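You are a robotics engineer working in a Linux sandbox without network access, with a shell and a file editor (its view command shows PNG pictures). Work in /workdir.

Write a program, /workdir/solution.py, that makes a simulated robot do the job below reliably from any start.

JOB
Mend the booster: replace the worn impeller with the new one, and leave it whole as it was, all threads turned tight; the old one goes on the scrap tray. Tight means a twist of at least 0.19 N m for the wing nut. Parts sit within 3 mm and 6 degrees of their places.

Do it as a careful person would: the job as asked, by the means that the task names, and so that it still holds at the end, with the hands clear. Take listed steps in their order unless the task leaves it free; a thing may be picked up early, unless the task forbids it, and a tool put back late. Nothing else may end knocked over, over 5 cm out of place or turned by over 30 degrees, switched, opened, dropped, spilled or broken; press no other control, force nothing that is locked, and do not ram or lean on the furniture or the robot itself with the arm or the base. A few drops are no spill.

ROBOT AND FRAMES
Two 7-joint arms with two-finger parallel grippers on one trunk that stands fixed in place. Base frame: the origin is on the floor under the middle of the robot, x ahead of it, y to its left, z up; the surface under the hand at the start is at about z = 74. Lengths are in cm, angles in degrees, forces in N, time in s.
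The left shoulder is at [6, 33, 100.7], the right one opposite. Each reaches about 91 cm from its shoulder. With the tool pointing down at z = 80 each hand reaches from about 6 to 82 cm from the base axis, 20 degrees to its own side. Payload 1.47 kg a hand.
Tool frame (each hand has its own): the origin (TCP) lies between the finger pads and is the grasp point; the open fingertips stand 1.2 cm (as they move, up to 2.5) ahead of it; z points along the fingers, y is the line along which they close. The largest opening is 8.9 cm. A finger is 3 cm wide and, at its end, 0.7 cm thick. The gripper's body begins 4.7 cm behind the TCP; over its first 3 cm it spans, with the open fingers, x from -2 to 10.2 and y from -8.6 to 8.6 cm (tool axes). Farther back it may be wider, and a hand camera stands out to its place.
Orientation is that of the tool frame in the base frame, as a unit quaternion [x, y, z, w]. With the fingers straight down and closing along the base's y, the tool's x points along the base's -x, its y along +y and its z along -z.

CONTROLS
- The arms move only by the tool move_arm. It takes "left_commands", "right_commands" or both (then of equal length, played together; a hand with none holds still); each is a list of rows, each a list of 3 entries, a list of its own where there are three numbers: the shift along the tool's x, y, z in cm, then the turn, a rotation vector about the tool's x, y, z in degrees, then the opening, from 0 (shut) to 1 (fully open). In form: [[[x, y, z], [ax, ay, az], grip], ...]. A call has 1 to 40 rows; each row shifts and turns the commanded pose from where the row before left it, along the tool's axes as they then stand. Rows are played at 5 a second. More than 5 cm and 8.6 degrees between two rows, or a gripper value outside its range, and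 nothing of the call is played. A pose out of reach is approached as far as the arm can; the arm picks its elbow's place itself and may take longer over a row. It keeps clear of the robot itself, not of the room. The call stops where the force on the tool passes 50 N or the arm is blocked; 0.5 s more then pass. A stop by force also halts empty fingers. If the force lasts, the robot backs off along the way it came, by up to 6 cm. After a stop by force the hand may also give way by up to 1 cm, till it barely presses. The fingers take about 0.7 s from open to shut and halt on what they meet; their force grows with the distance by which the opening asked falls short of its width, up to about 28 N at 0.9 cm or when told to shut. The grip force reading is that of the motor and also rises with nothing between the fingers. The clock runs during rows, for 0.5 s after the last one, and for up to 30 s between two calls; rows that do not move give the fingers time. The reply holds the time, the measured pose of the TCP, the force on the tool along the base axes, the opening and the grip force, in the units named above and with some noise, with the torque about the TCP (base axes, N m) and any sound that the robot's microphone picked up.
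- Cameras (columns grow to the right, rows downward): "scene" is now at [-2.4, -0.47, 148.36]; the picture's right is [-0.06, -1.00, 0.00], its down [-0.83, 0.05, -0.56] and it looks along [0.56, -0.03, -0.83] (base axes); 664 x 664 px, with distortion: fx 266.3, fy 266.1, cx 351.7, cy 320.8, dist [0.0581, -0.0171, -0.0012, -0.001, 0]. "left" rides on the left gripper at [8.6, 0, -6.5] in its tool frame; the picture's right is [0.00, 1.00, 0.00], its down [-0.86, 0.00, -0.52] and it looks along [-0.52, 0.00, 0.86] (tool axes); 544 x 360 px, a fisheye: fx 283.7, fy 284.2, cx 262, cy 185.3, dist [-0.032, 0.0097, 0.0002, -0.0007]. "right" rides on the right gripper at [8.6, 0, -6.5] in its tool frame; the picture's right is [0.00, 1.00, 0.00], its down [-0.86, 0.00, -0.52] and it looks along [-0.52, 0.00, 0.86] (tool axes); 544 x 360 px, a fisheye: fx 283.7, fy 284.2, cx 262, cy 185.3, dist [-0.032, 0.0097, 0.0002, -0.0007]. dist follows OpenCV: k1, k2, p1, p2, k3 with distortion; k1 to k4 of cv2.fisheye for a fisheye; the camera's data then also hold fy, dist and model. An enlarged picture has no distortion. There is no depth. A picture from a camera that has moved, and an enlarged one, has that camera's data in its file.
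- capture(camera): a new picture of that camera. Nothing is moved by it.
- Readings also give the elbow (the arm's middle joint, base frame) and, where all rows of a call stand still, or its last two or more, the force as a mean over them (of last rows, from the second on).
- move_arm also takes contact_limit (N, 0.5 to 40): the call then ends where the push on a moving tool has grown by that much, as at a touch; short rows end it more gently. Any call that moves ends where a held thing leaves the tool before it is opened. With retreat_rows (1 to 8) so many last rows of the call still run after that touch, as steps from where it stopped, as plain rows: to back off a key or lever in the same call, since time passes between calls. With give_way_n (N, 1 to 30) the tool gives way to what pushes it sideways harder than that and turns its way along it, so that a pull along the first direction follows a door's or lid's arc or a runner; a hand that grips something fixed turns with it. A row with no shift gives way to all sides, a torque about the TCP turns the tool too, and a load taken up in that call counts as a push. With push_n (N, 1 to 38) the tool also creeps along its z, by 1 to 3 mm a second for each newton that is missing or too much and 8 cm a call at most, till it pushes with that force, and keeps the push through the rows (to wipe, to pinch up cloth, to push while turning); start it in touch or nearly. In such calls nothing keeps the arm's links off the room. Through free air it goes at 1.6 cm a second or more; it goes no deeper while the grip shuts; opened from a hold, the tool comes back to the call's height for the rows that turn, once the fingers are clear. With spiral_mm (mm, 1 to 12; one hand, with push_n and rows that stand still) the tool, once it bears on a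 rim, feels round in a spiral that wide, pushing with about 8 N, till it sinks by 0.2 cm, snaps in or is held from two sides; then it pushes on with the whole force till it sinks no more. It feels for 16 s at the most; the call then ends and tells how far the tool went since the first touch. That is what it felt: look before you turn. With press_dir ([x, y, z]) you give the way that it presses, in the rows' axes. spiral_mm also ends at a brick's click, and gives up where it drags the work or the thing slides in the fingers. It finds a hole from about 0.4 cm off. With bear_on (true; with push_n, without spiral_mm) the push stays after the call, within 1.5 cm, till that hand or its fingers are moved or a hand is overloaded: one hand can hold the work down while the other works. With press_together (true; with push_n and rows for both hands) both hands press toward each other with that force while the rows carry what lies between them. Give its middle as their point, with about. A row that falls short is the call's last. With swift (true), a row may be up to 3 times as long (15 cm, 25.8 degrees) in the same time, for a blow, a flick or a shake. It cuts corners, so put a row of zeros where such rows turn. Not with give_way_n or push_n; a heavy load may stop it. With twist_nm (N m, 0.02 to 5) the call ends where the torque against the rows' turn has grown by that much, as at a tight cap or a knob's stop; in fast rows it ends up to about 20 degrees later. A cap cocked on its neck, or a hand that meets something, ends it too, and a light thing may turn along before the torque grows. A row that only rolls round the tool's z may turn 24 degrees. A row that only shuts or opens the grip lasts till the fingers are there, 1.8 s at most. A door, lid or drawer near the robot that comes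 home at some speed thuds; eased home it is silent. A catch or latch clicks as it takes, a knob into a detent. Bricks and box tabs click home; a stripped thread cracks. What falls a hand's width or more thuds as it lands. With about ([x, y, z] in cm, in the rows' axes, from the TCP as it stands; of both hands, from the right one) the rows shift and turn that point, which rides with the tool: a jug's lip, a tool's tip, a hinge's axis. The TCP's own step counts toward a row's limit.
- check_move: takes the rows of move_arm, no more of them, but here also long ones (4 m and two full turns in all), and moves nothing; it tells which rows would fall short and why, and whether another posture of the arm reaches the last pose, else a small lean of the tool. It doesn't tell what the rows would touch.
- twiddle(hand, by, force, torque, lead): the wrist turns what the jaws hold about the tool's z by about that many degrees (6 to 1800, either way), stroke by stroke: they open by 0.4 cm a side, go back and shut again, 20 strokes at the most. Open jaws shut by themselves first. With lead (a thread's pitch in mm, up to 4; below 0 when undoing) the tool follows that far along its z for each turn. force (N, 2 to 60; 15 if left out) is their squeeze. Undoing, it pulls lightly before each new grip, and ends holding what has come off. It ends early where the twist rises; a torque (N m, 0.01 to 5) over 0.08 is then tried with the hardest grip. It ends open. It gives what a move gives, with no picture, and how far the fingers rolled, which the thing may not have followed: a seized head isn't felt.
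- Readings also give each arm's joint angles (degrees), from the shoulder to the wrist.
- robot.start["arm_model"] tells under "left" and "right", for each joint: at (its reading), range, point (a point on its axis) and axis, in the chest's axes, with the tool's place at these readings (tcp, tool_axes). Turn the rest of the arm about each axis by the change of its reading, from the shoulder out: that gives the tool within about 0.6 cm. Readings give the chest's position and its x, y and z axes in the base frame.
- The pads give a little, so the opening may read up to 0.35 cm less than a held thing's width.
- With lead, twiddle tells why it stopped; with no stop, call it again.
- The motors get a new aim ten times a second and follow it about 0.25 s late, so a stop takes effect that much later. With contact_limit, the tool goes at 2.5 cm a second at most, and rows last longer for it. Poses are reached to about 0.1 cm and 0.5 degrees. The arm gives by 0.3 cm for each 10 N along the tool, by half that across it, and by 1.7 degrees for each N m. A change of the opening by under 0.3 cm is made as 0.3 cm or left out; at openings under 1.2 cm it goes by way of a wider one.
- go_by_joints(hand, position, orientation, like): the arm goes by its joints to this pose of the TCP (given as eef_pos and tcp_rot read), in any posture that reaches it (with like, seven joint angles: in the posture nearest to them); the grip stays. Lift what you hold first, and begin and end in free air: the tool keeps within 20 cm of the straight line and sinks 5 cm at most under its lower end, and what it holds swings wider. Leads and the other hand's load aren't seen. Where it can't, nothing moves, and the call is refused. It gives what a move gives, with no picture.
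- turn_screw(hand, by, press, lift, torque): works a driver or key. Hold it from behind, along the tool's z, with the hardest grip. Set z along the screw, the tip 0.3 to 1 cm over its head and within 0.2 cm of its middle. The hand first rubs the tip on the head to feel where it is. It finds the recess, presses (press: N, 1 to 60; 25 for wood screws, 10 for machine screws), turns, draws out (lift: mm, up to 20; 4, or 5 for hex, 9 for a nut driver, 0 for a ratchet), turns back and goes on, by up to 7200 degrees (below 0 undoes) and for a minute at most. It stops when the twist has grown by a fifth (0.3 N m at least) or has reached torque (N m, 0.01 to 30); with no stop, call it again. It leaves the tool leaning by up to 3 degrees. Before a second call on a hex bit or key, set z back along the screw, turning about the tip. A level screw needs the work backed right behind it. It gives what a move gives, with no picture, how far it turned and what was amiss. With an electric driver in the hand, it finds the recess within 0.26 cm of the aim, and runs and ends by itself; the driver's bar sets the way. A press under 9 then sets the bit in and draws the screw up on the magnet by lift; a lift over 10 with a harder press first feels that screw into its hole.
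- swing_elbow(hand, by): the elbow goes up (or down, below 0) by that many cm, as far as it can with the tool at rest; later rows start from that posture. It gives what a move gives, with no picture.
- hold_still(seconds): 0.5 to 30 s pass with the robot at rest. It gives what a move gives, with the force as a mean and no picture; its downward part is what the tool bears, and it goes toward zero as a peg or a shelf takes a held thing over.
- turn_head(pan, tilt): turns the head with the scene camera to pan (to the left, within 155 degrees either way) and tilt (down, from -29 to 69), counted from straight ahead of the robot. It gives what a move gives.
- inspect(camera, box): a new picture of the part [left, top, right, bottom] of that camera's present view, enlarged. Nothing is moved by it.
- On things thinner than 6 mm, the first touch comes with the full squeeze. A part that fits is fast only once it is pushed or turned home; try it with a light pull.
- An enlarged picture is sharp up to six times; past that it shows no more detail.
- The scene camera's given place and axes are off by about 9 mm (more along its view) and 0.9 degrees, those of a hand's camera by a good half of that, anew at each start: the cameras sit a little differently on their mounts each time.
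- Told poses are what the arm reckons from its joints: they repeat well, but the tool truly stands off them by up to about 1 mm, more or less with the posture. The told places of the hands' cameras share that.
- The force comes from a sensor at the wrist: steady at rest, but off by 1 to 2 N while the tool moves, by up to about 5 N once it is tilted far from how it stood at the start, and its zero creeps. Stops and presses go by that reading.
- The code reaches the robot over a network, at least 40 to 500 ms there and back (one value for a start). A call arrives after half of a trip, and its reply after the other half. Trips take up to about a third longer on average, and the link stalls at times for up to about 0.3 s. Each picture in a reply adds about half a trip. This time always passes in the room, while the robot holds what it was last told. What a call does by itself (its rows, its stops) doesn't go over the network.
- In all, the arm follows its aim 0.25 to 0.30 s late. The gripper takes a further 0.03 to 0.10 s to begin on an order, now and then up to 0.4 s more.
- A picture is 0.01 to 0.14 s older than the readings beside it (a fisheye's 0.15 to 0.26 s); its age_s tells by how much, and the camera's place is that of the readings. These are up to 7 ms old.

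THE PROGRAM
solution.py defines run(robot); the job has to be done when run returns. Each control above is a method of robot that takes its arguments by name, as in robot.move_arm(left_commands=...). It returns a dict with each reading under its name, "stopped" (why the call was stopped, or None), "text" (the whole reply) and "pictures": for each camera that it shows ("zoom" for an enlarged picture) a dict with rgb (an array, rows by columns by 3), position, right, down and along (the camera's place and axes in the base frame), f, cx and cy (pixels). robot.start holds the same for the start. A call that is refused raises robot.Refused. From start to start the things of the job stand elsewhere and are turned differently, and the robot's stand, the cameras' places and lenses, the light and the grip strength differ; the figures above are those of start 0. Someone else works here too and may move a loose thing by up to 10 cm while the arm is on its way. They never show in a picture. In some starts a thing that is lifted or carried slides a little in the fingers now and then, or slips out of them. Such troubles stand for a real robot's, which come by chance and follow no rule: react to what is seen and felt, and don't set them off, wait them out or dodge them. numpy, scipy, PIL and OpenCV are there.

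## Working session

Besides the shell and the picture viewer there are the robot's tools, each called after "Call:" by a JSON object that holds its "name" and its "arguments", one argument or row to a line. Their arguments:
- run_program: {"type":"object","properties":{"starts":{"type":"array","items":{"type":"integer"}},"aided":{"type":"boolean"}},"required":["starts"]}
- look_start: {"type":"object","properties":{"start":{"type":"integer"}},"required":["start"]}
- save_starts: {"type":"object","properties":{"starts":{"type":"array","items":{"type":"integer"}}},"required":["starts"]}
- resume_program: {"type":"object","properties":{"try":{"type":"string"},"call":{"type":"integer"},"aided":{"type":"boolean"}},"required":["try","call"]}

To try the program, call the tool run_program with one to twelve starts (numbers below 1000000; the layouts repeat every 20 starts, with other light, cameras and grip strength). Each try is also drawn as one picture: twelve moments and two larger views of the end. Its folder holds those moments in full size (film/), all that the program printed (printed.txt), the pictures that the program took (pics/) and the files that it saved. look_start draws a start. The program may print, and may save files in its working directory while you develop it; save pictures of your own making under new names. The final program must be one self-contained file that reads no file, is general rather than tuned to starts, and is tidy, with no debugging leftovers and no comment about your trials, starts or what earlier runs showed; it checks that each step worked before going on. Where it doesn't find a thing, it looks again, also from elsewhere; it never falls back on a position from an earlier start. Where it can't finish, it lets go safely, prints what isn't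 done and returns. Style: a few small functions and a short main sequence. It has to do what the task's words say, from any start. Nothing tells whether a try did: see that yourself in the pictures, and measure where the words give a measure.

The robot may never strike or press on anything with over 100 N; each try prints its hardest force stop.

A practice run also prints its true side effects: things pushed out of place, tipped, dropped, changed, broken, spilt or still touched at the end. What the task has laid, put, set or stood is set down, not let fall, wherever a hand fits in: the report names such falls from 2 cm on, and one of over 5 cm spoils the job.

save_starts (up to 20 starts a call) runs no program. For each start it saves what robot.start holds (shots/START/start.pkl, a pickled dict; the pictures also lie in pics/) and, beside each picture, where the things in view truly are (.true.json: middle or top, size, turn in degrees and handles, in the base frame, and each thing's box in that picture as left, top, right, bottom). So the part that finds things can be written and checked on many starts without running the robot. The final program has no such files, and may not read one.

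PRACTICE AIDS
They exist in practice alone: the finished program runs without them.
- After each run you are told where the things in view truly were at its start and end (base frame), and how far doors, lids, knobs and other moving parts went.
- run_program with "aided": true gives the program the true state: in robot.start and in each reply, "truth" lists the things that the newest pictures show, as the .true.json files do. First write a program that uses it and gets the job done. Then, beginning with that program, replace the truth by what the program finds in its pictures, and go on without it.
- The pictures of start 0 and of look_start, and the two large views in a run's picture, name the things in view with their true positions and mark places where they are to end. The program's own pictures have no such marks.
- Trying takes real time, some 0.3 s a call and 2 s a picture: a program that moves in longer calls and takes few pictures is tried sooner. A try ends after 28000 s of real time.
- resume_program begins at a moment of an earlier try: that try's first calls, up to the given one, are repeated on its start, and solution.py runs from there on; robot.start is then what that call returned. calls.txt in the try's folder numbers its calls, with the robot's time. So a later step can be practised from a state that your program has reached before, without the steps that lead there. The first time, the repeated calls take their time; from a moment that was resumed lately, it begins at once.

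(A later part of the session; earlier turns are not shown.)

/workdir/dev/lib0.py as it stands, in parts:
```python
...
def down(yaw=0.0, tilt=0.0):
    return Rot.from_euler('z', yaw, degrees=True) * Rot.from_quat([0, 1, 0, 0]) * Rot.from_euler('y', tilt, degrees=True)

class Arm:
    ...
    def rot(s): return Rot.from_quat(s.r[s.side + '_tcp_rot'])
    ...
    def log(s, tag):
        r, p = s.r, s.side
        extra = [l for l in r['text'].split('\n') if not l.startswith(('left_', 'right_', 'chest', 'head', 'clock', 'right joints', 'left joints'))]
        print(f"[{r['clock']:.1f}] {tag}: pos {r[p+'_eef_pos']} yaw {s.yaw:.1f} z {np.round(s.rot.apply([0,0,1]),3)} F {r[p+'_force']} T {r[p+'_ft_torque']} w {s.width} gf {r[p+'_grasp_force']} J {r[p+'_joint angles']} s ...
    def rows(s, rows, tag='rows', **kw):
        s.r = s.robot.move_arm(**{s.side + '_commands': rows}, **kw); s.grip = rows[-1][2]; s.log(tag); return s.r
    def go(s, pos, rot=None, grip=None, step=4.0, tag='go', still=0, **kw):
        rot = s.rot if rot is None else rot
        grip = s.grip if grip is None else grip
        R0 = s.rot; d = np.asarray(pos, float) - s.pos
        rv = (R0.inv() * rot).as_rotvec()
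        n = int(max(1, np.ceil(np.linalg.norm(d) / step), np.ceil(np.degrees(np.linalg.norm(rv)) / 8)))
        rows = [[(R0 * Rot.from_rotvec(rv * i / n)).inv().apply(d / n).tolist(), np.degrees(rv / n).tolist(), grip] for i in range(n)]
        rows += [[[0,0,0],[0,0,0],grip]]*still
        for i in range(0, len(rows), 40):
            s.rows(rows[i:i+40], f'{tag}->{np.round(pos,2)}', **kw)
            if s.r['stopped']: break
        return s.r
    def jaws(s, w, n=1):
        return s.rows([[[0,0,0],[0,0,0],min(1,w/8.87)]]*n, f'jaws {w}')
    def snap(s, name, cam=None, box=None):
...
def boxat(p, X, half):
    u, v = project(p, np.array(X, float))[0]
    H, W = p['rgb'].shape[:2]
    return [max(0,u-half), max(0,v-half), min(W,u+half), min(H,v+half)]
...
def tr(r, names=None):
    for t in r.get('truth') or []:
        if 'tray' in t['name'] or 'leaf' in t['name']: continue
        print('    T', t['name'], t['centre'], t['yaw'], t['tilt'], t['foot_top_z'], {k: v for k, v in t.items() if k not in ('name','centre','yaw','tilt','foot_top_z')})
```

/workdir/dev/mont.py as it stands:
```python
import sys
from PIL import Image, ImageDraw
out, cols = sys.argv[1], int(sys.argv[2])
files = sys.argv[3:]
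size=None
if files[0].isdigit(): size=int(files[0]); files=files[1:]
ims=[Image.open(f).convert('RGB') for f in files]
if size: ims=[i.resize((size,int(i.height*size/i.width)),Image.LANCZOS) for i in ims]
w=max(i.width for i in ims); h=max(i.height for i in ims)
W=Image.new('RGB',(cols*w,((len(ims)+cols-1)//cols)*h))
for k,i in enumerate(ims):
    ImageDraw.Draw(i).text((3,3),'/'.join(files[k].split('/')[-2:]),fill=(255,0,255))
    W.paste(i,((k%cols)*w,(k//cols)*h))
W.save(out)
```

View /workdir/pics/m.png

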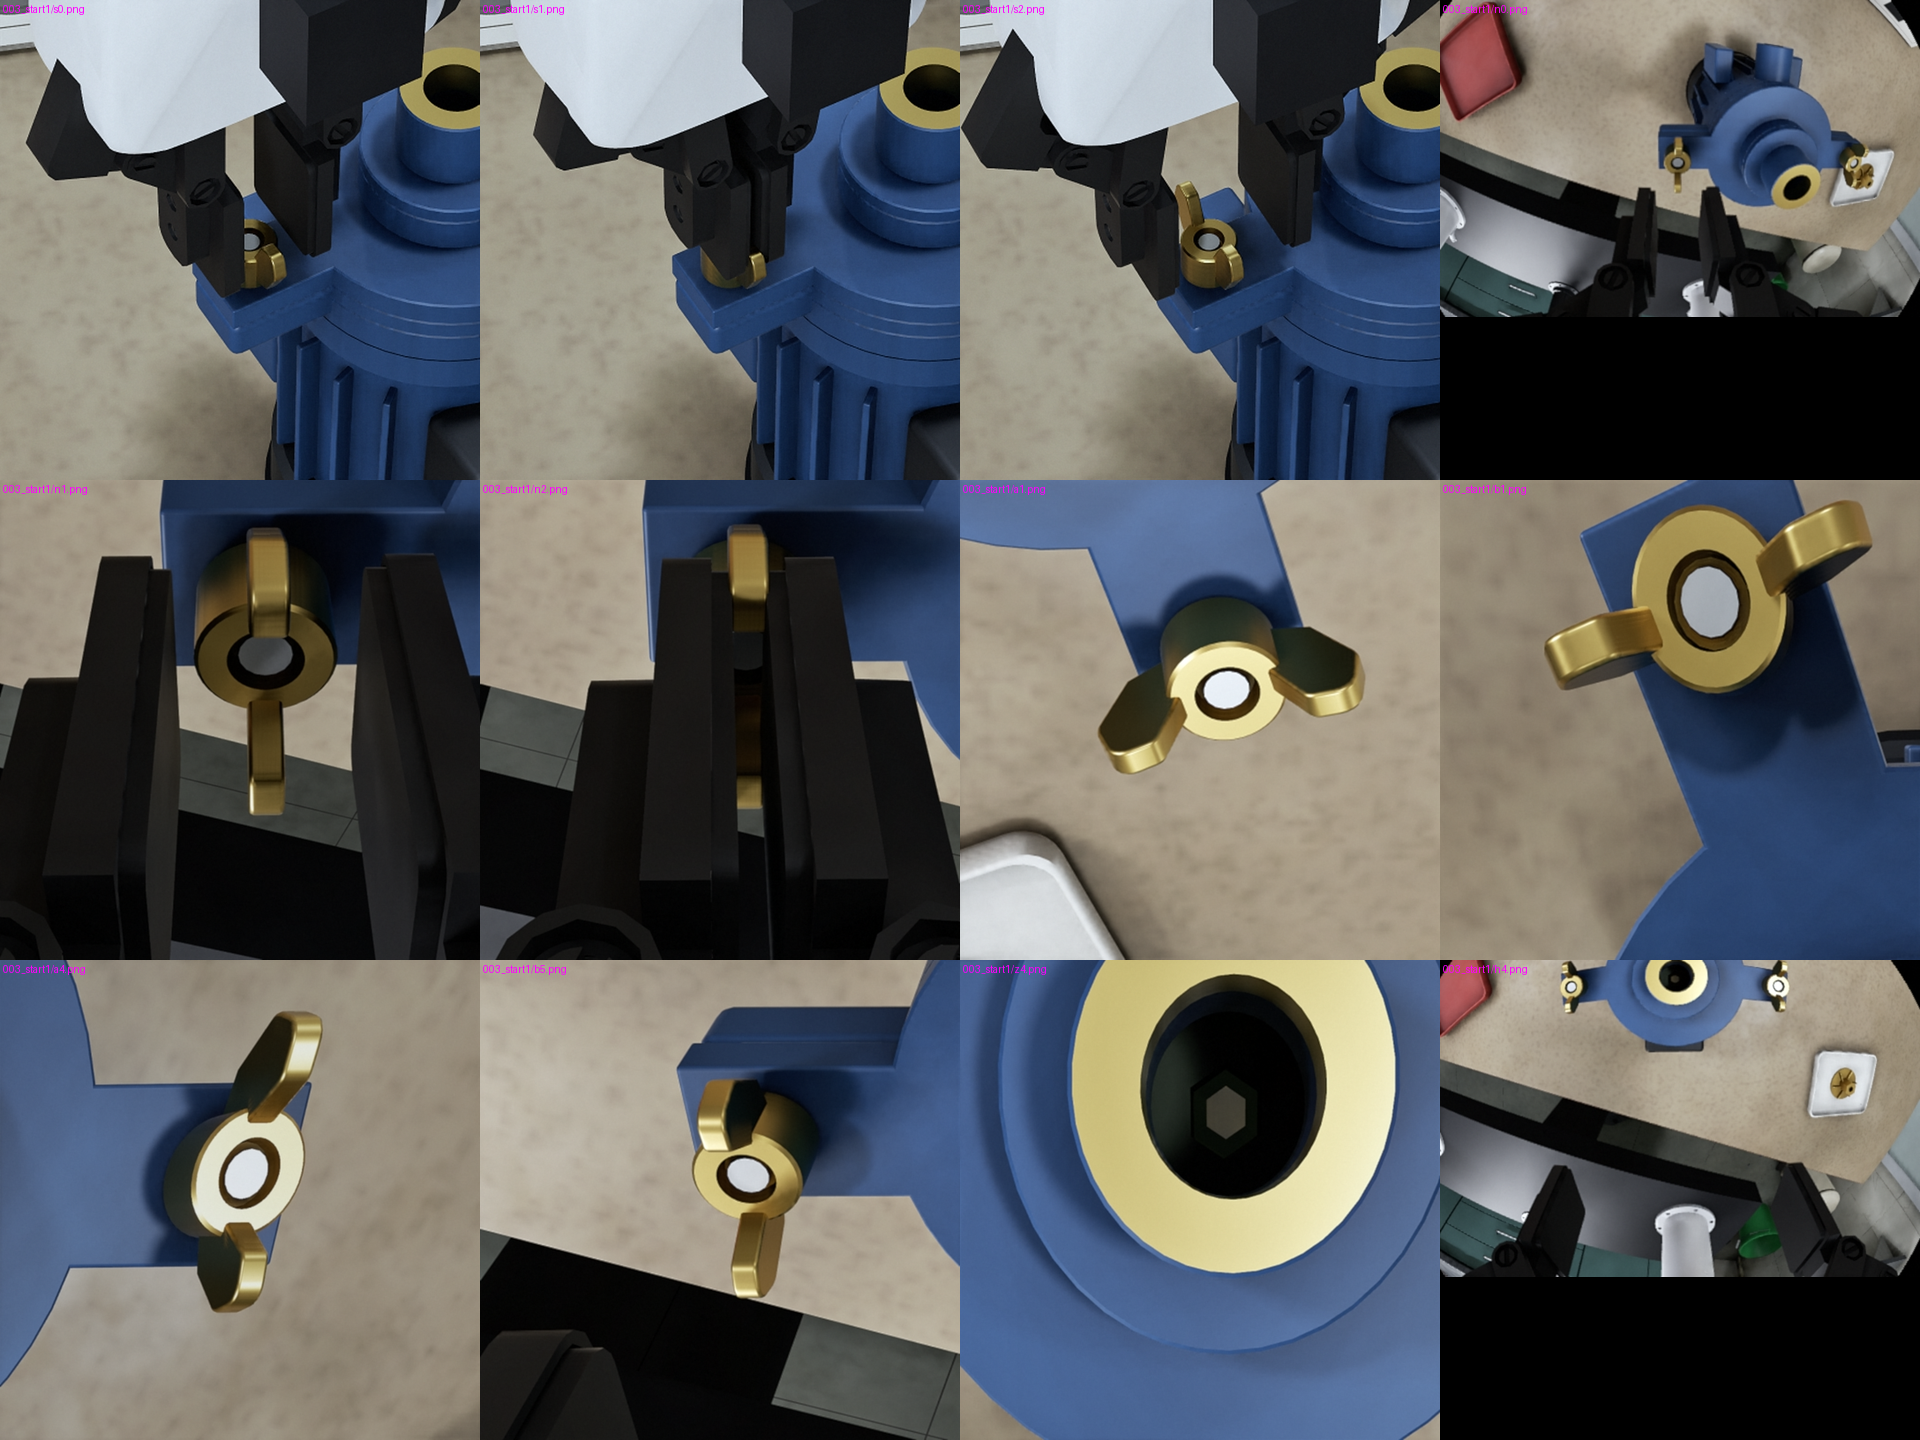

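```bash
cd /workdir; tail -9 runs/003_start1/calls.txt; python3 - <<'EOF'
s=open('dev/lib0.py').read()
s=s.replace("if 'tray' in t['name'] or 'leaf' in t['name']: continue","if 'tray' in t['name'] or 'leaf' in t['name'] or (names and not any(n in t['name'] for n in names)): continue")
s=s.replace(", {k: v for k, v in t.items() if k not in ('name','centre','yaw','tilt','foot_top_z')})",")")
s=s.replace("J {r[p+'_joint angles']}","J7 {r[p+'_joint angles'][6]}")
open('dev/lib0.py','w').write(s)
EOF
cat > dev/e3.py <<'EOF'
def run(robot):
    A = Arm(robot, 'right'); A.grip=0
    box=[330,250,400,320]
    A.rows([[[0,0,-0.1],[0,0,0],0]]+[[[0,0,0],[0,0,0],0]]*2)
    for a in [-2,-2,-3,-5,-8,-10]:
        A.rows([[[0,0,0],[0,0,a/2],0]]*2+[[[0,0,0],[0,0,0],0]]*2)
    _,r=A.snap('s0','scene',box); tr(r,['nut','pump'])
    for a in [-50,-50,-50]:
        A.rows([[[0,0,0],[0,0,a/5],0]]*5+[[[0,0,0],[0,0,0],0]]*2, twist_nm=0.5)
        _,r=A.snap(f's{A.yaw:.0f}','scene',box); tr(r,['nut','pump'])
EOF
cat dev/lib0.py dev/e3.py > solution.py
```

```text
37 46.4 s capture
38 49.3 s move_arm
39 49.7 s inspect
40 50.4 s inspect
41 52.0 s move_arm
42 52.4 s inspect
43 53.1 s inspect
44 87.0 s twiddle
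45 87.4 s inspect
```

Call:
{"name": "resume_program", "arguments": {
  "try": "003_start1",
  "call": 41,
  "aided": true
}}

```text
start 1: the program ran to its end; ended at 74 s after 14 calls; force stops 0; side effects: bp nut0 is still touched; picture: runs/004_start1/film.png
truly, at the start (base frame, cm): booster pump middle [47.3, -15.7, 82.2], turned -70.0 degrees; new impeller middle [44.7, -46.0, 75.6], turned -66.0 degrees; casing cover middle [47.1, -15.7, 90.8], turned -70.0 degrees; wing nut middle [44.9, -9.5, 90.3], turned -70.0 degrees; wing nut middle [49.4, -21.9, 90.3], turned -70.0 degrees; scrap tray middle [41.5, 19.4, 75.1], turned 126.0 degrees
truly, at the end (base frame, cm): booster pump middle [47.3, -15.7, 82.2], turned -70.0 degrees; new impeller middle [44.7, -46.0, 75.6], turned -66.0 degrees; casing cover middle [47.1, -15.7, 90.8], turned -70.0 degrees; wing nut middle [44.9, -9.5, 90.4], turned 110.0 degrees; wing nut middle [49.4, -21.9, 90.3], turned -70.0 degrees; scrap tray middle [41.5, 19.4, 75.1], turned 126.0 degrees; pump leaflet middle [78.9, -20.3, 87.3], turned -90.0 degrees; spares tray middle [44.7, -46.0, 74.7], turned -66.0 degrees
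[53.6] rows: pos [44.94, -9.53, 93.1] yaw -160.0 z [ 0.007  0.005 -1.   ] F [-0.7, -0.6, 2.5] T [0.03, -0.02, -0.03] w 0.38 gf 25.9 J7 11.6 stop None []
[55.3] rows: pos [44.94, -9.53, 93.09] yaw -158.4 z [ 0.005  0.007 -1.   ] F [-1.5, -0.5, 2.7] T [0.05, -0.18, -0.12] w 0.38 gf 25.8 J7 9.8 stop None []
[57.1] rows: pos [44.94, -9.52, 93.09] yaw -156.1 z [ 0.004  0.003 -1.   ] F [0.0, -0.3, 2.8] T [0.05, 0.04, -0.12] w 0.38 gf 25.9 J7 7.7 stop None []
[58.9] rows: pos [44.94, -9.52, 93.09] yaw -153.1 z [ 0.005  0.003 -1.   ] F [-0.6, -0.7, 3.0] T [0.08, -0.03, -0.06] w 0.38 gf 26.2 J7 4.6 stop None []
[60.6] rows: pos [44.94, -9.51, 93.09] yaw -148.0 z [ 0.003  0.005 -1.   ] F [-0.3, -0.3, 2.8] T [0.02, 0.04, -0.02] w 0.38 gf 26.2 J7 -0.5 stop None []
[62.4] rows: pos [44.93, -9.51, 93.1] yaw -140.4 z [ 0.002  0.005 -1.   ] F [-0.1, -0.3, 2.9] T [0.02, 0.07, -0.01] w 0.38 gf 25.8 J7 -8.3 stop None []
[64.2] rows: pos [44.93, -9.5, 93.1] yaw -130.2 z [ 0.002  0.005 -1.   ] F [-0.6, -0.3, 3.0] T [0.01, -0.03, -0.02] w 0.38 gf 25.9 J7 -18.4 stop None []
    T booster pump [47.3, -15.7, 82.2] -70.0 0 [74.0, 90.4]
    T wing nut [44.9, -9.5, 90.3] -40.0 0 [89.3, 91.4]
    T wing nut [49.4, -21.9, 90.3] -70.0 0 [89.3, 91.4]
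[67.2] rows: pos [44.88, -9.49, 93.12] yaw -79.9 z [ 0.002  0.006 -1.   ] F [-2.5, -0.4, 3.9] T [0.07, 0.11, -0.02] w 0.38 gf 26.2 J7 -68.8 stop None []
    T booster pump [47.3, -15.7, 82.2] -70.0 0 [74.0, 90.4]
    T wing nut [44.9, -9.5, 90.4] 10.0 0 [89.3, 91.4]
    T wing nut [49.4, -21.9, 90.3] -70.0 0 [89.3, 91.4]
[70.4] rows: pos [44.84, -9.51, 93.12] yaw -30.3 z [ 0.001  0.004 -1.   ] F [-2.6, -0.7, 3.6] T [0.1, 0.16, -0.02] w 0.38 gf 25.8 J7 -118.4 stop None []
    T booster pump [47.3, -15.7, 82.2] -70.0 0 [74.0, 90.4]
    T wing nut [44.9, -9.5, 90.4] 60.0 0 [89.3, 91.4]
    T wing nut [49.4, -21.9, 90.3] -70.0 0 [89.3, 91.4]
[73.5] rows: pos [44.84, -9.55, 93.14] yaw 19.9 z [ 0.    -0.002 -1.   ] F [-2.4, -0.8, 4.1] T [0.01, 0.14, -0.01] w 0.38 gf 25.9 J7 -168.4 stop None []
    T booster pump [47.3, -15.7, 82.2] -70.0 0 [74.0, 90.4]
    T wing nut [44.9, -9.5, 90.4] 110.0 0 [89.4, 91.4]
    T wing nut [49.4, -21.9, 90.3] -70.0 0 [89.3, 91.4]
```

```bash
cd /workdir; cat > dev/e4.py <<'EOF'
def run(robot):
    A = Arm(robot, 'right')
    A.log = lambda tag: None
    P, R = A.pos, A.rot
    def do(rows, tag, **kw):
        nonlocal P, R
        A.rows(rows, **kw)
        for d, a, g in rows:
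            P = P + R.apply(d); R = R * Rot.from_rotvec(a, degrees=True)
        show(tag)
    def show(tag):
        print(f"{A.r['clock']:.1f}", tag, 'cmd', np.round(P,2), 'err', np.round(A.pos - P, 2), np.round((A.rot * R.inv()).as_rotvec(degrees=True), 2), A.r['right_force'], A.r.get('right_mean force'), A.r['stopped'])
    Z = [[[0,0,0],[0,0,0],1]]
    def mv(d, n=1, a=(0,0,0)): return [[list(np.array(d)/n), list(np.array(a)/n), 1]]*n
    do(mv([-12,-10,14],6), 'big')
    A.r = robot.hold_still(seconds=1); show('hold')
    do(Z*2, 'still'); do(Z*5, 'still')
    for k in range(3):
        do(mv([6,0,0],2), '+x'); do(mv([0,6,0],2), '+y'); do(mv([-6,0,0],2), '-x'); do(mv([0,-6,0],2), '-y')
    for k in range(6): do(mv([0.03,0,0]), 'tiny x')
    for k in range(6): do(mv([-0.03,0,0]), 'tiny -x')
    for k in range(4): do(mv([0,0.05,0]), 'tiny y')
    for k in range(4): do(mv([0,0,0.05]), 'tiny z')
    do(mv([0,0,2],4), 'down'); do(mv([0,0,2],4), 'down cl', contact_limit=5); do(mv([0,0,2],10), 'down cl slow', contact_limit=5)
    do(mv([0,0,-6],4), 'up')
    do(mv([0,0,0],8,[0,0,180]), 'roll'); do(Z*2,'still'); do(mv([0,0,0],8,[0,0,-180]), 'roll');
    A.r = robot.hold_still(seconds=1); show('hold')
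    print(robot.check_move(right_commands=[[[-15,60,20],[0,0,90],1]]))
EOF
cat dev/lib0.py dev/e4.py > solution.py
```

```text
(no output)
```

Call:
{"name": "run_program", "arguments": {
  "starts": [1],
  "aided": true
}}

```text
start 1: the program ran to its end; ended at 65 s after 45 calls; force stops 0; side effects: none; picture: runs/005_start1/film.png
truly, at the start (base frame, cm): booster pump middle [47.3, -15.7, 82.2], turned -70.0 degrees; new impeller middle [44.7, -46.0, 75.6], turned -66.0 degrees; casing cover middle [47.1, -15.7, 90.8], turned -70.0 degrees; wing nut middle [44.9, -9.5, 90.3], turned -70.0 degrees; wing nut middle [49.4, -21.9, 90.3], turned -70.0 degrees; scrap tray middle [41.5, 19.4, 75.1], turned 126.0 degrees
truly, at the end (base frame, cm): booster pump middle [47.3, -15.7, 82.2], turned -70.0 degrees; new impeller middle [44.7, -46.0, 75.6], turned -66.0 degrees; casing cover middle [47.1, -15.7, 90.8], turned -70.0 degrees; wing nut middle [44.9, -9.5, 90.3], turned -70.0 degrees; wing nut middle [49.4, -21.9, 90.3], turned -70.0 degrees; scrap tray middle [41.5, 19.4, 75.1], turned 126.0 degrees; spares tray middle [44.7, -46.0, 74.7], turned -66.0 degrees; pump leaflet middle [78.9, -20.3, 87.3], turned -90.0 degrees
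.02 0.08] [0. 0. 0.] [-0.2, 0.0, 0.1] None None
47.8 tiny z cmd [ 43.51 -33.02 103.03] err [-0.   -0.01  0.02] [0. 0. 0.] [0.2, 0.0, -0.1] None None
49.5 down cmd [ 43.51 -33.02 101.03] err [0.06 0.01 0.02] [ 0.    0.   -0.11] [0.0, -0.4, 0.1] None None
51.4 down cl cmd [ 43.51 -33.02  99.03] err [ 0.04  0.   -0.03] [0.   0.11 0.  ] [0.2, -0.5, 0.1] None None
54.4 down cl slow cmd [ 43.51 -33.02  97.03] err [0.02 0.02 0.06] [ 0.    0.   -0.11] [-0.1, -0.5, 0.0] None None
56.2 up cmd [ 43.51 -33.02 103.03] err [ 0.01 -0.03  0.03] [0. 0. 0.] [0.3, -0.3, 0.0] None None
58.7 roll cmd [ 43.51 -33.02 103.03] err [-0.   -0.05 -0.  ] [-0.    0.23 -0.34] [-0.2, -0.2, 0.1] None None
60.1 still cmd [ 43.51 -33.02 103.03] err [ 0.06 -0.01  0.04] [-0.    0.11 -0.11] [-0.2, -0.2, 0.1] [-0.13, -0.2, 0.08] None
62.7 roll cmd [ 43.51 -33.02 103.03] err [ 0.03  0.03 -0.05] [ 0.23 -0.    0.34] [0.0, 0.0, 0.2] None None
64.6 hold cmd [ 43.51 -33.02 103.03] err [ 0.04  0.04 -0.02] [ 0.11 -0.   -0.11] [0.1, 0.0, 0.2] [0.02, -0.05, 0.14] None
{'stopped': None, 'text': 'right hand would fall short: row 1 (row 1: the arm would meet the other arm; short by 20.9 cm and 29.0 degrees; no clear posture reaches the last pose from here)', 'right hand would fall short': 'row 1 (row 1: the arm would meet the other arm; short by 20.9 cm and 29.0 degrees; no clear posture reaches the last pose from here)', 'truth': [{'name': 'booster pump', 'centre': [47.3, -15.7, 82.2], 'size': [15.6, 13.6, 16.4], 'yaw': -70.0, 'tilt': 0, 'foot_top_z': [74.0, 90.4]}, {'name': 'new impeller', 'centre': [44.7, -46.0, 75.6], 'size': [5.5, 5.5, 2.4], 'yaw': -66.0, 'tilt': 0, 'foot_top_z': [74.4, 76.8]}, {'name': 'casing cover', 'centre': [47.1, -15.7, 90.8], 'size': [15.6, 9.4, 4.6], 'yaw': -70.0, 'tilt': 0, 'foot_top_z': [88.5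, 93.1]}, {'name': 'wing nut', 'centre': [44.9, -9.5, 90.3], 'size': [1.6, 3.6, 2.1], 'yaw': -70.0, 'tilt': 0, 'foot_top_z': [89.3, 91.4]}, {'name': 'wing nut', 'centre': [49.4, -21.9, 90.3], 'size': [1.6, 3.6, 2.1], 'yaw': -70.0, 'tilt': 0, 'foot_top_z': [89.3, 91.4]}, {'name': 'scrap tray', 'centre': [41.5, 19.4, 75.1], 'size': [15.0, 13.0, 2.2], 'yaw': 126.0, 'tilt': 0, 'foot_top_z': [74.0, 76.2]}, {'name': 'spares tray', 'centre': [44.7, -46.0, 74.7], 'size': [13.0, 11.0, 1.4], 'yaw': -66.0, 'tilt': 0, 'foot_top_z': [74.0, 75.4]}, {'name': 'pump leaflet', 'centre': [78.9, -20.3, 87.3], 'size': [42.0, 19.3, 26.5], 'yaw': -90.0, 'tilt': 0, 'foot_top_z': [74.0, 100.5]}], 'pictures': {}}
```

```bash
cd /workdir; head -32 runs/005_start1/printed.txt | cut -c1-120
```

```text
2.1 big cmd [ 43.51 -33.22 103.23] err [ 0.06 -0.11 -0.02] [0.   0.11 0.  ] [-0.3, -0.1, 0.0] None None
4.1 hold cmd [ 43.51 -33.22 103.23] err [ 0.05 -0.06  0.01] [0. 0. 0.] [-0.1, 0.0, -0.2] [-0.17, 0.01, -0.12] None
5.5 still cmd [ 43.51 -33.22 103.23] err [ 0.05 -0.06  0.01] [0. 0. 0.] [-0.2, 0.0, -0.1] [-0.13, 0.0, -0.13] None
7.5 still cmd [ 43.51 -33.22 103.23] err [ 0.05 -0.06  0.01] [0. 0. 0.] [-0.1, 0.0, 0.0] [-0.11, 0.0, -0.13] None
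8.9 +x cmd [ 37.51 -33.22 103.23] err [-0.05  0.01 -0.02] [ 0.   -0.23 -0.11] [-0.4, -0.2, -0.4] None None
10.3 +y cmd [ 37.51 -27.22 103.23] err [ 0.04  0.03 -0.01] [-0.23  0.   -0.11] [-0.1, -0.4, 0.0] None None
11.7 -x cmd [ 43.51 -27.22 103.23] err [ 0.11 -0.03 -0.  ] [ 0.    0.23 -0.11] [0.2, -0.7, 0.1] None None
13.0 -y cmd [ 43.51 -33.22 103.23] err [ 0.05 -0.04 -0.  ] [0.11 0.   0.  ] [-0.2, -0.3, 0.3] None None
14.6 +x cmd [ 37.51 -33.22 103.23] err [-0.01  0.    0.01] [ 0.   -0.11 -0.11] [0.4, 0.1, -0.2] None None
15.9 +y cmd [ 37.51 -27.22 103.23] err [0.06 0.02 0.03] [-0.11  0.   -0.11] [-0.2, -0.3, 0.2] None None
17.3 -x cmd [ 43.51 -27.22 103.23] err [ 0.07 -0.04  0.03] [ 0.    0.23 -0.11] [0.1, -0.7, -0.2] None None
18.7 -y cmd [ 43.51 -33.22 103.23] err [0.03 0.   0.05] [0.11 0.   0.  ] [-0.3, 0.1, -0.3] None None
20.1 +x cmd [ 37.51 -33.22 103.23] err [-0.02 -0.02  0.01] [-0.11 -0.23  0.  ] [-0.1, 0.0, -0.3] None None
21.4 +y cmd [ 37.51 -27.22 103.23] err [0.01 0.05 0.05] [-0.23  0.   -0.11] [0.1, -0.4, 0.0] None None
22.8 -x cmd [ 43.51 -27.22 103.23] err [ 0.05 -0.04  0.04] [0.   0.23 0.  ] [-0.1, -0.2, 0.2] None None
24.2 -y cmd [ 43.51 -33.22 103.23] err [-0.06 -0.01  0.01] [0.11 0.   0.  ] [0.0, -0.1, -0.2] None None
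25.4 tiny x cmd [ 43.48 -33.22 103.23] err [-0.   -0.01  0.03] [ 0.    0.   -0.11] [0.1, -0.1, -0.1] None None
26.6 tiny x cmd [ 43.45 -33.22 103.23] err [ 0.03 -0.01  0.03] [ 0.    0.   -0.11] [0.1, -0.2, -0.1] None None
27.8 tiny x cmd [ 43.42 -33.22 103.23] err [ 0.06 -0.01  0.03] [ 0.    0.   -0.11] [0.2, -0.1, -0.1] None None
29.0 tiny x cmd [ 43.39 -33.22 103.23] err [0.   0.03 0.03] [0. 0. 0.] [-0.1, 0.1, -0.2] None None
30.1 tiny x cmd [ 43.36 -33.22 103.23] err [0.04 0.03 0.03] [0. 0. 0.] [-0.1, 0.2, -0.2] None None
31.3 tiny x cmd [ 43.33 -33.22 103.23] err [0.07 0.03 0.03] [0. 0. 0.] [0.0, 0.1, -0.1] None None
32.5 tiny -x cmd [ 43.36 -33.22 103.23] err [0.04 0.03 0.03] [0. 0. 0.] [0.0, 0.1, -0.1] None None
33.7 tiny -x cmd [ 43.39 -33.22 103.23] err [0.01 0.03 0.03] [0. 0. 0.] [-0.1, 0.1, -0.3] None None
34.9 tiny -x cmd [ 43.42 -33.22 103.23] err [-0.02  0.03  0.03] [0. 0. 0.] [-0.1, 0.1, -0.2] None None
36.0 tiny -x cmd [ 43.45 -33.22 103.23] err [0.06 0.   0.01] [0. 0. 0.] [0.0, -0.1, 0.0] None None
37.2 tiny -x cmd [ 43.48 -33.22 103.23] err [0.03 0.   0.01] [0. 0. 0.] [0.0, -0.1, 0.0] None None
38.4 tiny -x cmd [ 43.51 -33.22 103.23] err [-0.    0.    0.01] [0. 0. 0.] [0.0, -0.1, 0.0] None None
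39.6 tiny y cmd [ 43.51 -33.17 103.23] err [-0.   -0.05  0.01] [0. 0. 0.] [0.0, -0.1, 0.0] None None
40.7 tiny y cmd [ 43.51 -33.12 103.23] err [-0.    0.    0.06] [0. 0. 0.] [0.0, -0.2, -0.1] None None
41.9 tiny y cmd [ 43.51 -33.07 103.23] err [-0.01 -0.06  0.06] [0. 0. 0.] [-0.1, -0.1, -0.1] None None
43.1 tiny y cmd [ 43.51 -33.02 103.23] err [0.01 0.   0.03] [0. 0. 0.] [-0.1, -0.2, 0.0] None None
```

```bash
cd /workdir
python3 - <<'EOF'
s=open('dev/lib0.py').read()
s=s.replace("        s.n = 0\n","        s.P, s.R = s.pos, s.rot\n")
s=s.replace("s.grip = rows[-1][2]; s.log(tag); return s.r","""s.grip = rows[-1][2]
        for d, a, g in rows:
            s.P = s.P + s.R.apply(d); s.R = s.R * Rot.from_rotvec(a, degrees=True)
        if s.r['stopped'] or 'push_n' in kw or 'give_way_n' in kw: s.P, s.R = s.pos, s.rot
        s.log(tag); return s.r""")
s=s.replace("rot = s.rot if rot is None else rot","rot = s.R if rot is None else rot").replace("R0 = s.rot; d = np.asarray(pos, float) - s.pos","R0 = s.R; d = np.asarray(pos, float) - s.P")
s=s.replace("pos {r[p+'_eef_pos']} yaw {s.yaw:.1f} z {np.round(s.rot.apply([0,0,1]),3)}","pos {r[p+'_eef_pos']} e {np.round(s.pos-s.P,2).tolist()} yaw {s.yaw:.1f}")
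s=s.replace("F {r[p+'_force']}","F {r.get(p+'_mean force',r[p+'_force'])}").replace(" stop {r['stopped']}","")
s+='''
def Z(g, n=1): return [[[0,0,0],[0,0,0],g/8.87]]*n
def roll(a, dz, g, n=8): return [[[0,0,dz/n],[0,0,a/n],g/8.87]]*n
def get(r, name):
    return [t for t in r['truth'] if name in t['name']]
'''
open('dev/lib0.py','w').write(s)
EOF
cat > dev/e5.py <<'EOF'
def run(robot):
    A = Arm(robot, 'right')
    sp = robot.start['pictures']['scene']
    C = np.array([47.15,-15.7,0.]); u = np.array([np.cos(np.radians(-70)), np.sin(np.radians(-70)), 0])
    N = C-6.6*u
    A.go(N+[0,0,97], down(-160), grip=2.0/8.87)
    A.go(N+[0,0,93.15], down(-160), contact_limit=5)
    A.jaws(0)
    A.rows(roll(-100,-0.035,0)+Z(4.6)+roll(180,0,4.6))
    for k in range(24):
        A.rows(Z(0)+roll(-180,-0.0625,0)+Z(0,3), f'stroke {k}')
        print('   ', [(t['centre'],t['yaw'],t['tilt'],t['foot_top_z']) for t in get(A.r,'nut')][0])
        A.rows(roll(0,-0.2,0,1)+Z(0,3), 'pull')
        if A.r['right_mean force'][2]>-1.2: 
            A.rows(roll(0,-0.2,0,1)+Z(0,3), 'pull2')
            if A.r['right_mean force'][2]>-1.2: break
            A.rows(roll(0,0.1,0,1))
        A.rows(roll(0,0.2,0,1)+Z(0,1)+Z(4.6)+roll(180,0,4.6), 'back')
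    tr(A.r,['nut'])
    A.snap('s0','scene',boxat(sp,N+[0,0,92],30))
    A.go(A.P+[0,0,3], contact_limit=8)
    A.snap('s1','scene',boxat(sp,N+[0,0,92],30)); A.snap('n1', box=[202,100,322,220])
    tr(A.r,['nut'])
EOF
cat dev/lib0.py dev/e5.py > solution.py
```

```text
(no output)
```

Call:
{"name": "run_program", "arguments": {
  "starts": [1],
  "aided": true
}}

```text
start 1: the program ran to its end; ended at 126 s after 44 calls; force stops 0; side effects: bp nut0 is still touched; picture: runs/006_start1/film.png
truly, at the start (base frame, cm): booster pump middle [47.3, -15.7, 82.2], turned -70.0 degrees; new impeller middle [44.7, -46.0, 75.6], turned -66.0 degrees; casing cover middle [47.1, -15.7, 90.8], turned -70.0 degrees; wing nut middle [44.9, -9.5, 90.3], turned -70.0 degrees; wing nut middle [49.4, -21.9, 90.3], turned -70.0 degrees; scrap tray middle [41.5, 19.4, 75.1], turned 126.0 degrees
truly, at the end (base frame, cm): booster pump middle [47.3, -15.6, 82.2], turned -70.0 degrees; new impeller middle [44.7, -46.0, 75.6], turned -66.0 degrees; casing cover middle [47.1, -15.7, 90.8], turned -70.0 degrees; wing nut middle [45.0, -9.6, 94.5], turned 30.0 degrees; wing nut middle [49.3, -21.9, 90.3], turned -70.0 degrees; scrap tray middle [41.5, 19.4, 75.1], turned 126.0 degrees; pump leaflet middle [78.9, -20.3, 87.3], turned -90.0 degrees; spares tray middle [44.7, -46.0, 74.7], turned -66.0 degrees
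.04, -0.01, -0.06] yaw -60.3 F [1.57, 0.53, -4.79] T [0.04, 0.03, 0.0] w 0.38 gf 26.1 J7 -89.0 []
[86.6] back: pos [44.96, -9.51, 93.92] e [0.07, -0.01, 0.24] yaw 119.9 F [-0.2, -0.3, 0.0] T [0.03, -0.03, 0.0] w 4.58 gf 0.0 J7 91.0 []
[90.4] stroke 8: pos [44.89, -9.45, 93.97] e [-0.0, 0.05, 0.22] yaw -60.3 F [0.02, 0.42, 0.07] T [0.01, 0.02, 0.01] w 0.38 gf 26.5 J7 -89.0 []
    ([44.9, -9.5, 90.9], -150.0, 0, [89.9, 92.0])
[92.1] pull: pos [44.89, -9.45, 93.97] e [-0.0, 0.05, 0.02] yaw -60.3 F [1.32, 0.72, -4.56] T [0.05, 0.0, 0.01] w 0.38 gf 25.8 J7 -89.0 []
[95.7] back: pos [44.98, -9.51, 93.94] e [0.09, -0.01, 0.19] yaw 119.9 F [0.1, -0.1, 0.1] T [0.03, 0.01, 0.0] w 4.58 gf 0.1 J7 90.9 []
[99.4] stroke 9: pos [44.9, -9.46, 94.0] e [0.01, 0.04, 0.19] yaw -60.0 F [-0.34, 0.3, 0.41] T [-0.01, -0.02, 0.01] w 0.38 gf 26.0 J7 -89.1 []
    ([44.9, -9.5, 91.0], 30.0, 0, [90.0, 92.0])
[101.2] pull: pos [44.9, -9.46, 94.0] e [0.01, 0.04, -0.01] yaw -60.0 F [1.04, 0.87, -4.78] T [0.02, 0.0, 0.0] w 0.38 gf 26.4 J7 -89.0 []
[104.8] back: pos [44.91, -9.49, 94.04] e [0.02, 0.01, 0.23] yaw 119.8 F [0.0, -0.3, 0.1] T [0.03, 0.01, 0.0] w 4.58 gf 0.0 J7 91.0 []
[108.7] stroke 10: pos [44.92, -9.49, 94.11] e [0.03, 0.01, 0.24] yaw -60.0 F [-0.31, -0.14, 0.27] T [0.02, -0.01, 0.02] w 0.38 gf 26.4 J7 -89.1 []
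    ([44.9, -9.5, 91.0], -150.0, 0, [90.0, 92.1])
[110.5] pull: pos [44.92, -9.49, 94.11] e [0.03, 0.01, 0.04] yaw -60.1 F [0.96, 0.57, -4.38] T [0.05, -0.03, 0.01] w 0.38 gf 25.8 J7 -89.0 []
[114.1] back: pos [44.95, -9.5, 94.14] e [0.06, -0.0, 0.27] yaw 119.7 F [-0.1, 0.0, -0.1] T [-0.01, 0.01, 0.0] w 4.58 gf 0.1 J7 91.0 []
[117.9] stroke 11: pos [44.92, -9.5, 94.16] e [0.03, -0.0, 0.23] yaw -59.9 F [-0.13, 0.34, 0.16] T [-0.01, 0.0, -0.01] w 0.38 gf 25.3 J7 -89.3 []
    ([44.9, -9.5, 91.1], 30.0, 0, [90.1, 92.2])
[119.7] pull: pos [44.92, -9.49, 94.35] e [0.03, 0.01, 0.22] yaw -59.9 F [-0.11, 0.26, -0.19] T [-0.05, -0.01, -0.01] w 0.38 gf 25.4 J7 -89.3 []
[121.4] pull2: pos [44.91, -9.5, 94.53] e [0.02, -0.0, 0.2] yaw -59.9 F [0.15, -0.02, -0.17] T [0.0, 0.03, -0.01] w 0.38 gf 25.9 J7 -89.3 []
    T wing nut [44.9, -9.5, 91.5] 30.0 0 [90.5, 92.6]
    T wing nut [49.3, -21.9, 90.3] -70.0 0 [89.3, 91.4]
[124.3] go->[44.89 -9.5  97.33]: pos [44.94, -9.51, 97.6] e [0.05, -0.01, 0.27] yaw -59.9 F [0.1, -0.1, 0.0] T [0.01, 0.03, -0.01] w 0.38 gf 26.3 J7 -89.7 []
    T wing nut [45.0, -9.6, 94.6] 30.0 0 [93.5, 95.6]
    T wing nut [49.3, -21.9, 90.3] -70.0 0 [89.3, 91.4]
```

```bash
cd /workdir; R=$(ls -d runs/* | tail -1); grep -v back $R/printed.txt | cut -c1-150;  python3 dev/mont.py pics/m.png 3 480 $R/{s0,s1,n1}.png
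```

```text
[5.0] go->[44.89 -9.5  97.  ]: pos [44.98, -9.5, 97.05] e [0.09, -0.0, 0.05] yaw -160.1 F [-0.6, -0.1, 0.0] T [0.01, -0.09, 0.0] w 1.99 gf 0.0 J7 11.5
[7.5] go->[44.89 -9.5  93.15]: pos [44.92, -9.48, 93.17] e [0.03, 0.02, 0.02] yaw -160.0 F [0.2, 0.0, 0.8] T [-0.01, 0.04, -0.01] w 1.96 gf 0.1 J7 11.
[9.1] jaws 0: pos [44.93, -9.51, 93.22] e [0.04, -0.01, 0.07] yaw -160.1 F [0.26, -0.44, 0.45] T [-0.02, 0.02, -0.03] w 0.38 gf 25.7 J7 11.2 []
[13.8] rows: pos [44.93, -9.48, 93.24] e [0.04, 0.02, 0.06] yaw 119.7 F [0.1, -0.1, 0.0] T [0.0, 0.02, -0.01] w 4.58 gf 0.1 J7 91.5 []
[17.6] stroke 0: pos [44.89, -9.53, 93.27] e [-0.0, -0.03, 0.02] yaw -59.9 F [-0.11, -1.2, 0.13] T [0.03, 0.03, 0.02] w 0.38 gf 26.0 J7 -89.1 []
    ([44.9, -9.5, 90.4], -150.0, 0, [89.4, 91.5])
[19.4] pull: pos [44.89, -9.53, 93.27] e [-0.0, -0.03, -0.18] yaw -59.9 F [1.49, 0.49, -4.75] T [0.03, 0.03, 0.01] w 0.38 gf 25.9 J7 -89.0 []
[26.7] stroke 1: pos [44.89, -9.49, 93.34] e [-0.0, 0.01, 0.03] yaw -59.9 F [-0.12, 0.04, -0.28] T [-0.01, 0.02, 0.01] w 0.38 gf 26.0 J7 -89.0 []
    ([44.9, -9.5, 90.5], 30.0, 0, [89.5, 91.5])
[28.5] pull: pos [44.89, -9.49, 93.34] e [-0.0, 0.01, -0.17] yaw -60.0 F [1.24, 0.94, -4.97] T [0.01, 0.0, 0.0] w 0.38 gf 25.6 J7 -89.0 []
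[35.6] stroke 2: pos [44.93, -9.52, 93.45] e [0.04, -0.02, 0.08] yaw -60.0 F [0.4, -0.06, -0.04] T [0.01, 0.05, 0.01] w 0.38 gf 26.1 J7 -89.0 []
    ([44.9, -9.5, 90.5], -150.0, 0, [89.5, 91.6])
[37.4] pull: pos [44.93, -9.52, 93.45] e [0.04, -0.02, -0.12] yaw -60.1 F [1.54, 0.79, -4.98] T [0.03, 0.03, 0.0] w 0.38 gf 25.6 J7 -88.9 []
[44.8] stroke 3: pos [44.89, -9.45, 93.54] e [-0.0, 0.05, 0.11] yaw -60.0 F [-0.35, -0.69, 0.04] T [0.11, 0.03, 0.02] w 0.38 gf 26.0 J7 -89.0 []
    ([44.9, -9.5, 90.6], 30.0, 0, [89.6, 91.6])
[46.6] pull: pos [44.9, -9.45, 93.54] e [0.01, 0.05, -0.09] yaw -60.0 F [-1.72, 0.31, -4.12] T [0.12, 0.04, 0.0] w 0.38 gf 25.7 J7 -89.0 []
[53.9] stroke 4: pos [44.9, -9.51, 93.62] e [0.01, -0.01, 0.12] yaw -60.3 F [0.31, 0.05, -0.12] T [0.01, 0.03, 0.01] w 0.38 gf 25.5 J7 -88.8 []
    ([44.9, -9.5, 90.7], -150.0, 0, [89.6, 91.7])
[55.7] pull: pos [44.9, -9.51, 93.62] e [0.01, -0.01, -0.08] yaw -60.3 F [1.5, 0.76, -4.86] T [0.05, 0.02, 0.01] w 0.38 gf 25.9 J7 -88.8 []
[63.0] stroke 5: pos [44.9, -9.49, 93.73] e [0.01, 0.01, 0.17] yaw -60.0 F [0.08, -0.37, 0.26] T [0.03, 0.0, 0.01] w 0.38 gf 26.5 J7 -89.1 []
    ([44.9, -9.5, 90.7], 30.0, 0, [89.7, 91.8])
[64.8] pull: pos [44.9, -9.49, 93.73] e [0.01, 0.01, -0.03] yaw -60.0 F [1.17, 0.48, -4.49] T [0.04, -0.03, 0.0] w 0.38 gf 25.9 J7 -89.0 []
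[72.2] stroke 6: pos [44.9, -9.5, 93.78] e [0.01, -0.0, 0.16] yaw -60.1 F [-0.29, -0.11, 0.42] T [0.04, 0.01, 0.01] w 0.38 gf 26.0 J7 -89.0 []
    ([44.9, -9.5, 90.8], -150.0, 0, [89.8, 91.8])
[73.9] pull: pos [44.9, -9.5, 93.78] e [0.01, -0.0, -0.04] yaw -60.1 F [1.06, 0.43, -4.31] T [0.08, -0.05, 0.02] w 0.38 gf 26.0 J7 -88.9 []
[81.3] stroke 7: pos [44.93, -9.51, 93.82] e [0.04, -0.01, 0.14] yaw -60.3 F [0.45, -0.5, 0.15] T [0.03, 0.04, 0.01] w 0.38 gf 26.0 J7 -89.0 []
    ([44.9, -9.5, 90.9], 30.0, 0, [89.8, 91.9])
[83.0] pull: pos [44.93, -9.51, 93.82] e [0.04, -0.01, -0.06] yaw -60.3 F [1.57, 0.53, -4.79] T [0.04, 0.03, 0.0] w 0.38 gf 26.1 J7 -89.0 []
[90.4] stroke 8: pos [44.89, -9.45, 93.97] e [-0.0, 0.05, 0.22] yaw -60.3 F [0.02, 0.42, 0.07] T [0.01, 0.02, 0.01] w 0.38 gf 26.5 J7 -89.0 []
    ([44.9, -9.5, 90.9], -150.0, 0, [89.9, 92.0])
[92.1] pull: pos [44.89, -9.45, 93.97] e [-0.0, 0.05, 0.02] yaw -60.3 F [1.32, 0.72, -4.56] T [0.05, 0.0, 0.01] w 0.38 gf 25.8 J7 -89.0 []
[99.4] stroke 9: pos [44.9, -9.46, 94.0] e [0.01, 0.04, 0.19] yaw -60.0 F [-0.34, 0.3, 0.41] T [-0.01, -0.02, 0.01] w 0.38 gf 26.0 J7 -89.1 []
    ([44.9, -9.5, 91.0], 30.0, 0, [90.0, 92.0])
[101.2] pull: pos [44.9, -9.46, 94.0] e [0.01, 0.04, -0.01] yaw -60.0 F [1.04, 0.87, -4.78] T [0.02, 0.0, 0.0] w 0.38 gf 26.4 J7 -89.0 []
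[108.7] stroke 10: pos [44.92, -9.49, 94.11] e [0.03, 0.01, 0.24] yaw -60.0 F [-0.31, -0.14, 0.27] T [0.02, -0.01, 0.02] w 0.38 gf 26.4 J7 -89.1 []
    ([44.9, -9.5, 91.0], -150.0, 0, [90.0, 92.1])
[110.5] pull: pos [44.92, -9.49, 94.11] e [0.03, 0.01, 0.04] yaw -60.1 F [0.96, 0.57, -4.38] T [0.05, -0.03, 0.01] w 0.38 gf 25.8 J7 -89.0 []
[117.9] stroke 11: pos [44.92, -9.5, 94.16] e [0.03, -0.0, 0.23] yaw -59.9 F [-0.13, 0.34, 0.16] T [-0.01, 0.0, -0.01] w 0.38 gf 25.3 J7 -89.3 []
    ([44.9, -9.5, 91.1], 30.0, 0, [90.1, 92.2])
[119.7] pull: pos [44.92, -9.49, 94.35] e [0.03, 0.01, 0.22] yaw -59.9 F [-0.11, 0.26, -0.19] T [-0.05, -0.01, -0.01] w 0.38 gf 25.4 J7 -89.3 []
[121.4] pull2: pos [44.91, -9.5, 94.53] e [0.02, -0.0, 0.2] yaw -59.9 F [0.15, -0.02, -0.17] T [0.0, 0.03, -0.01] w 0.38 gf 25.9 J7 -89.3 []
    T wing nut [44.9, -9.5, 91.5] 30.0 0 [90.5, 92.6]
    T wing nut [49.3, -21.9, 90.3] -70.0 0 [89.3, 91.4]
[124.3] go->[44.89 -9.5  97.33]: pos [44.94, -9.51, 97.6] e [0.05, -0.01, 0.27] yaw -59.9 F [0.1, -0.1, 0.0] T [0.01, 0.03, -0.01] w 0.38 gf 26.3 J7 -
    T wing nut [45.0, -9.6, 94.6] 30.0 0 [93.5, 95.6]
    T wing nut [49.3, -21.9, 90.3] -70.0 0 [89.3, 91.4]
```

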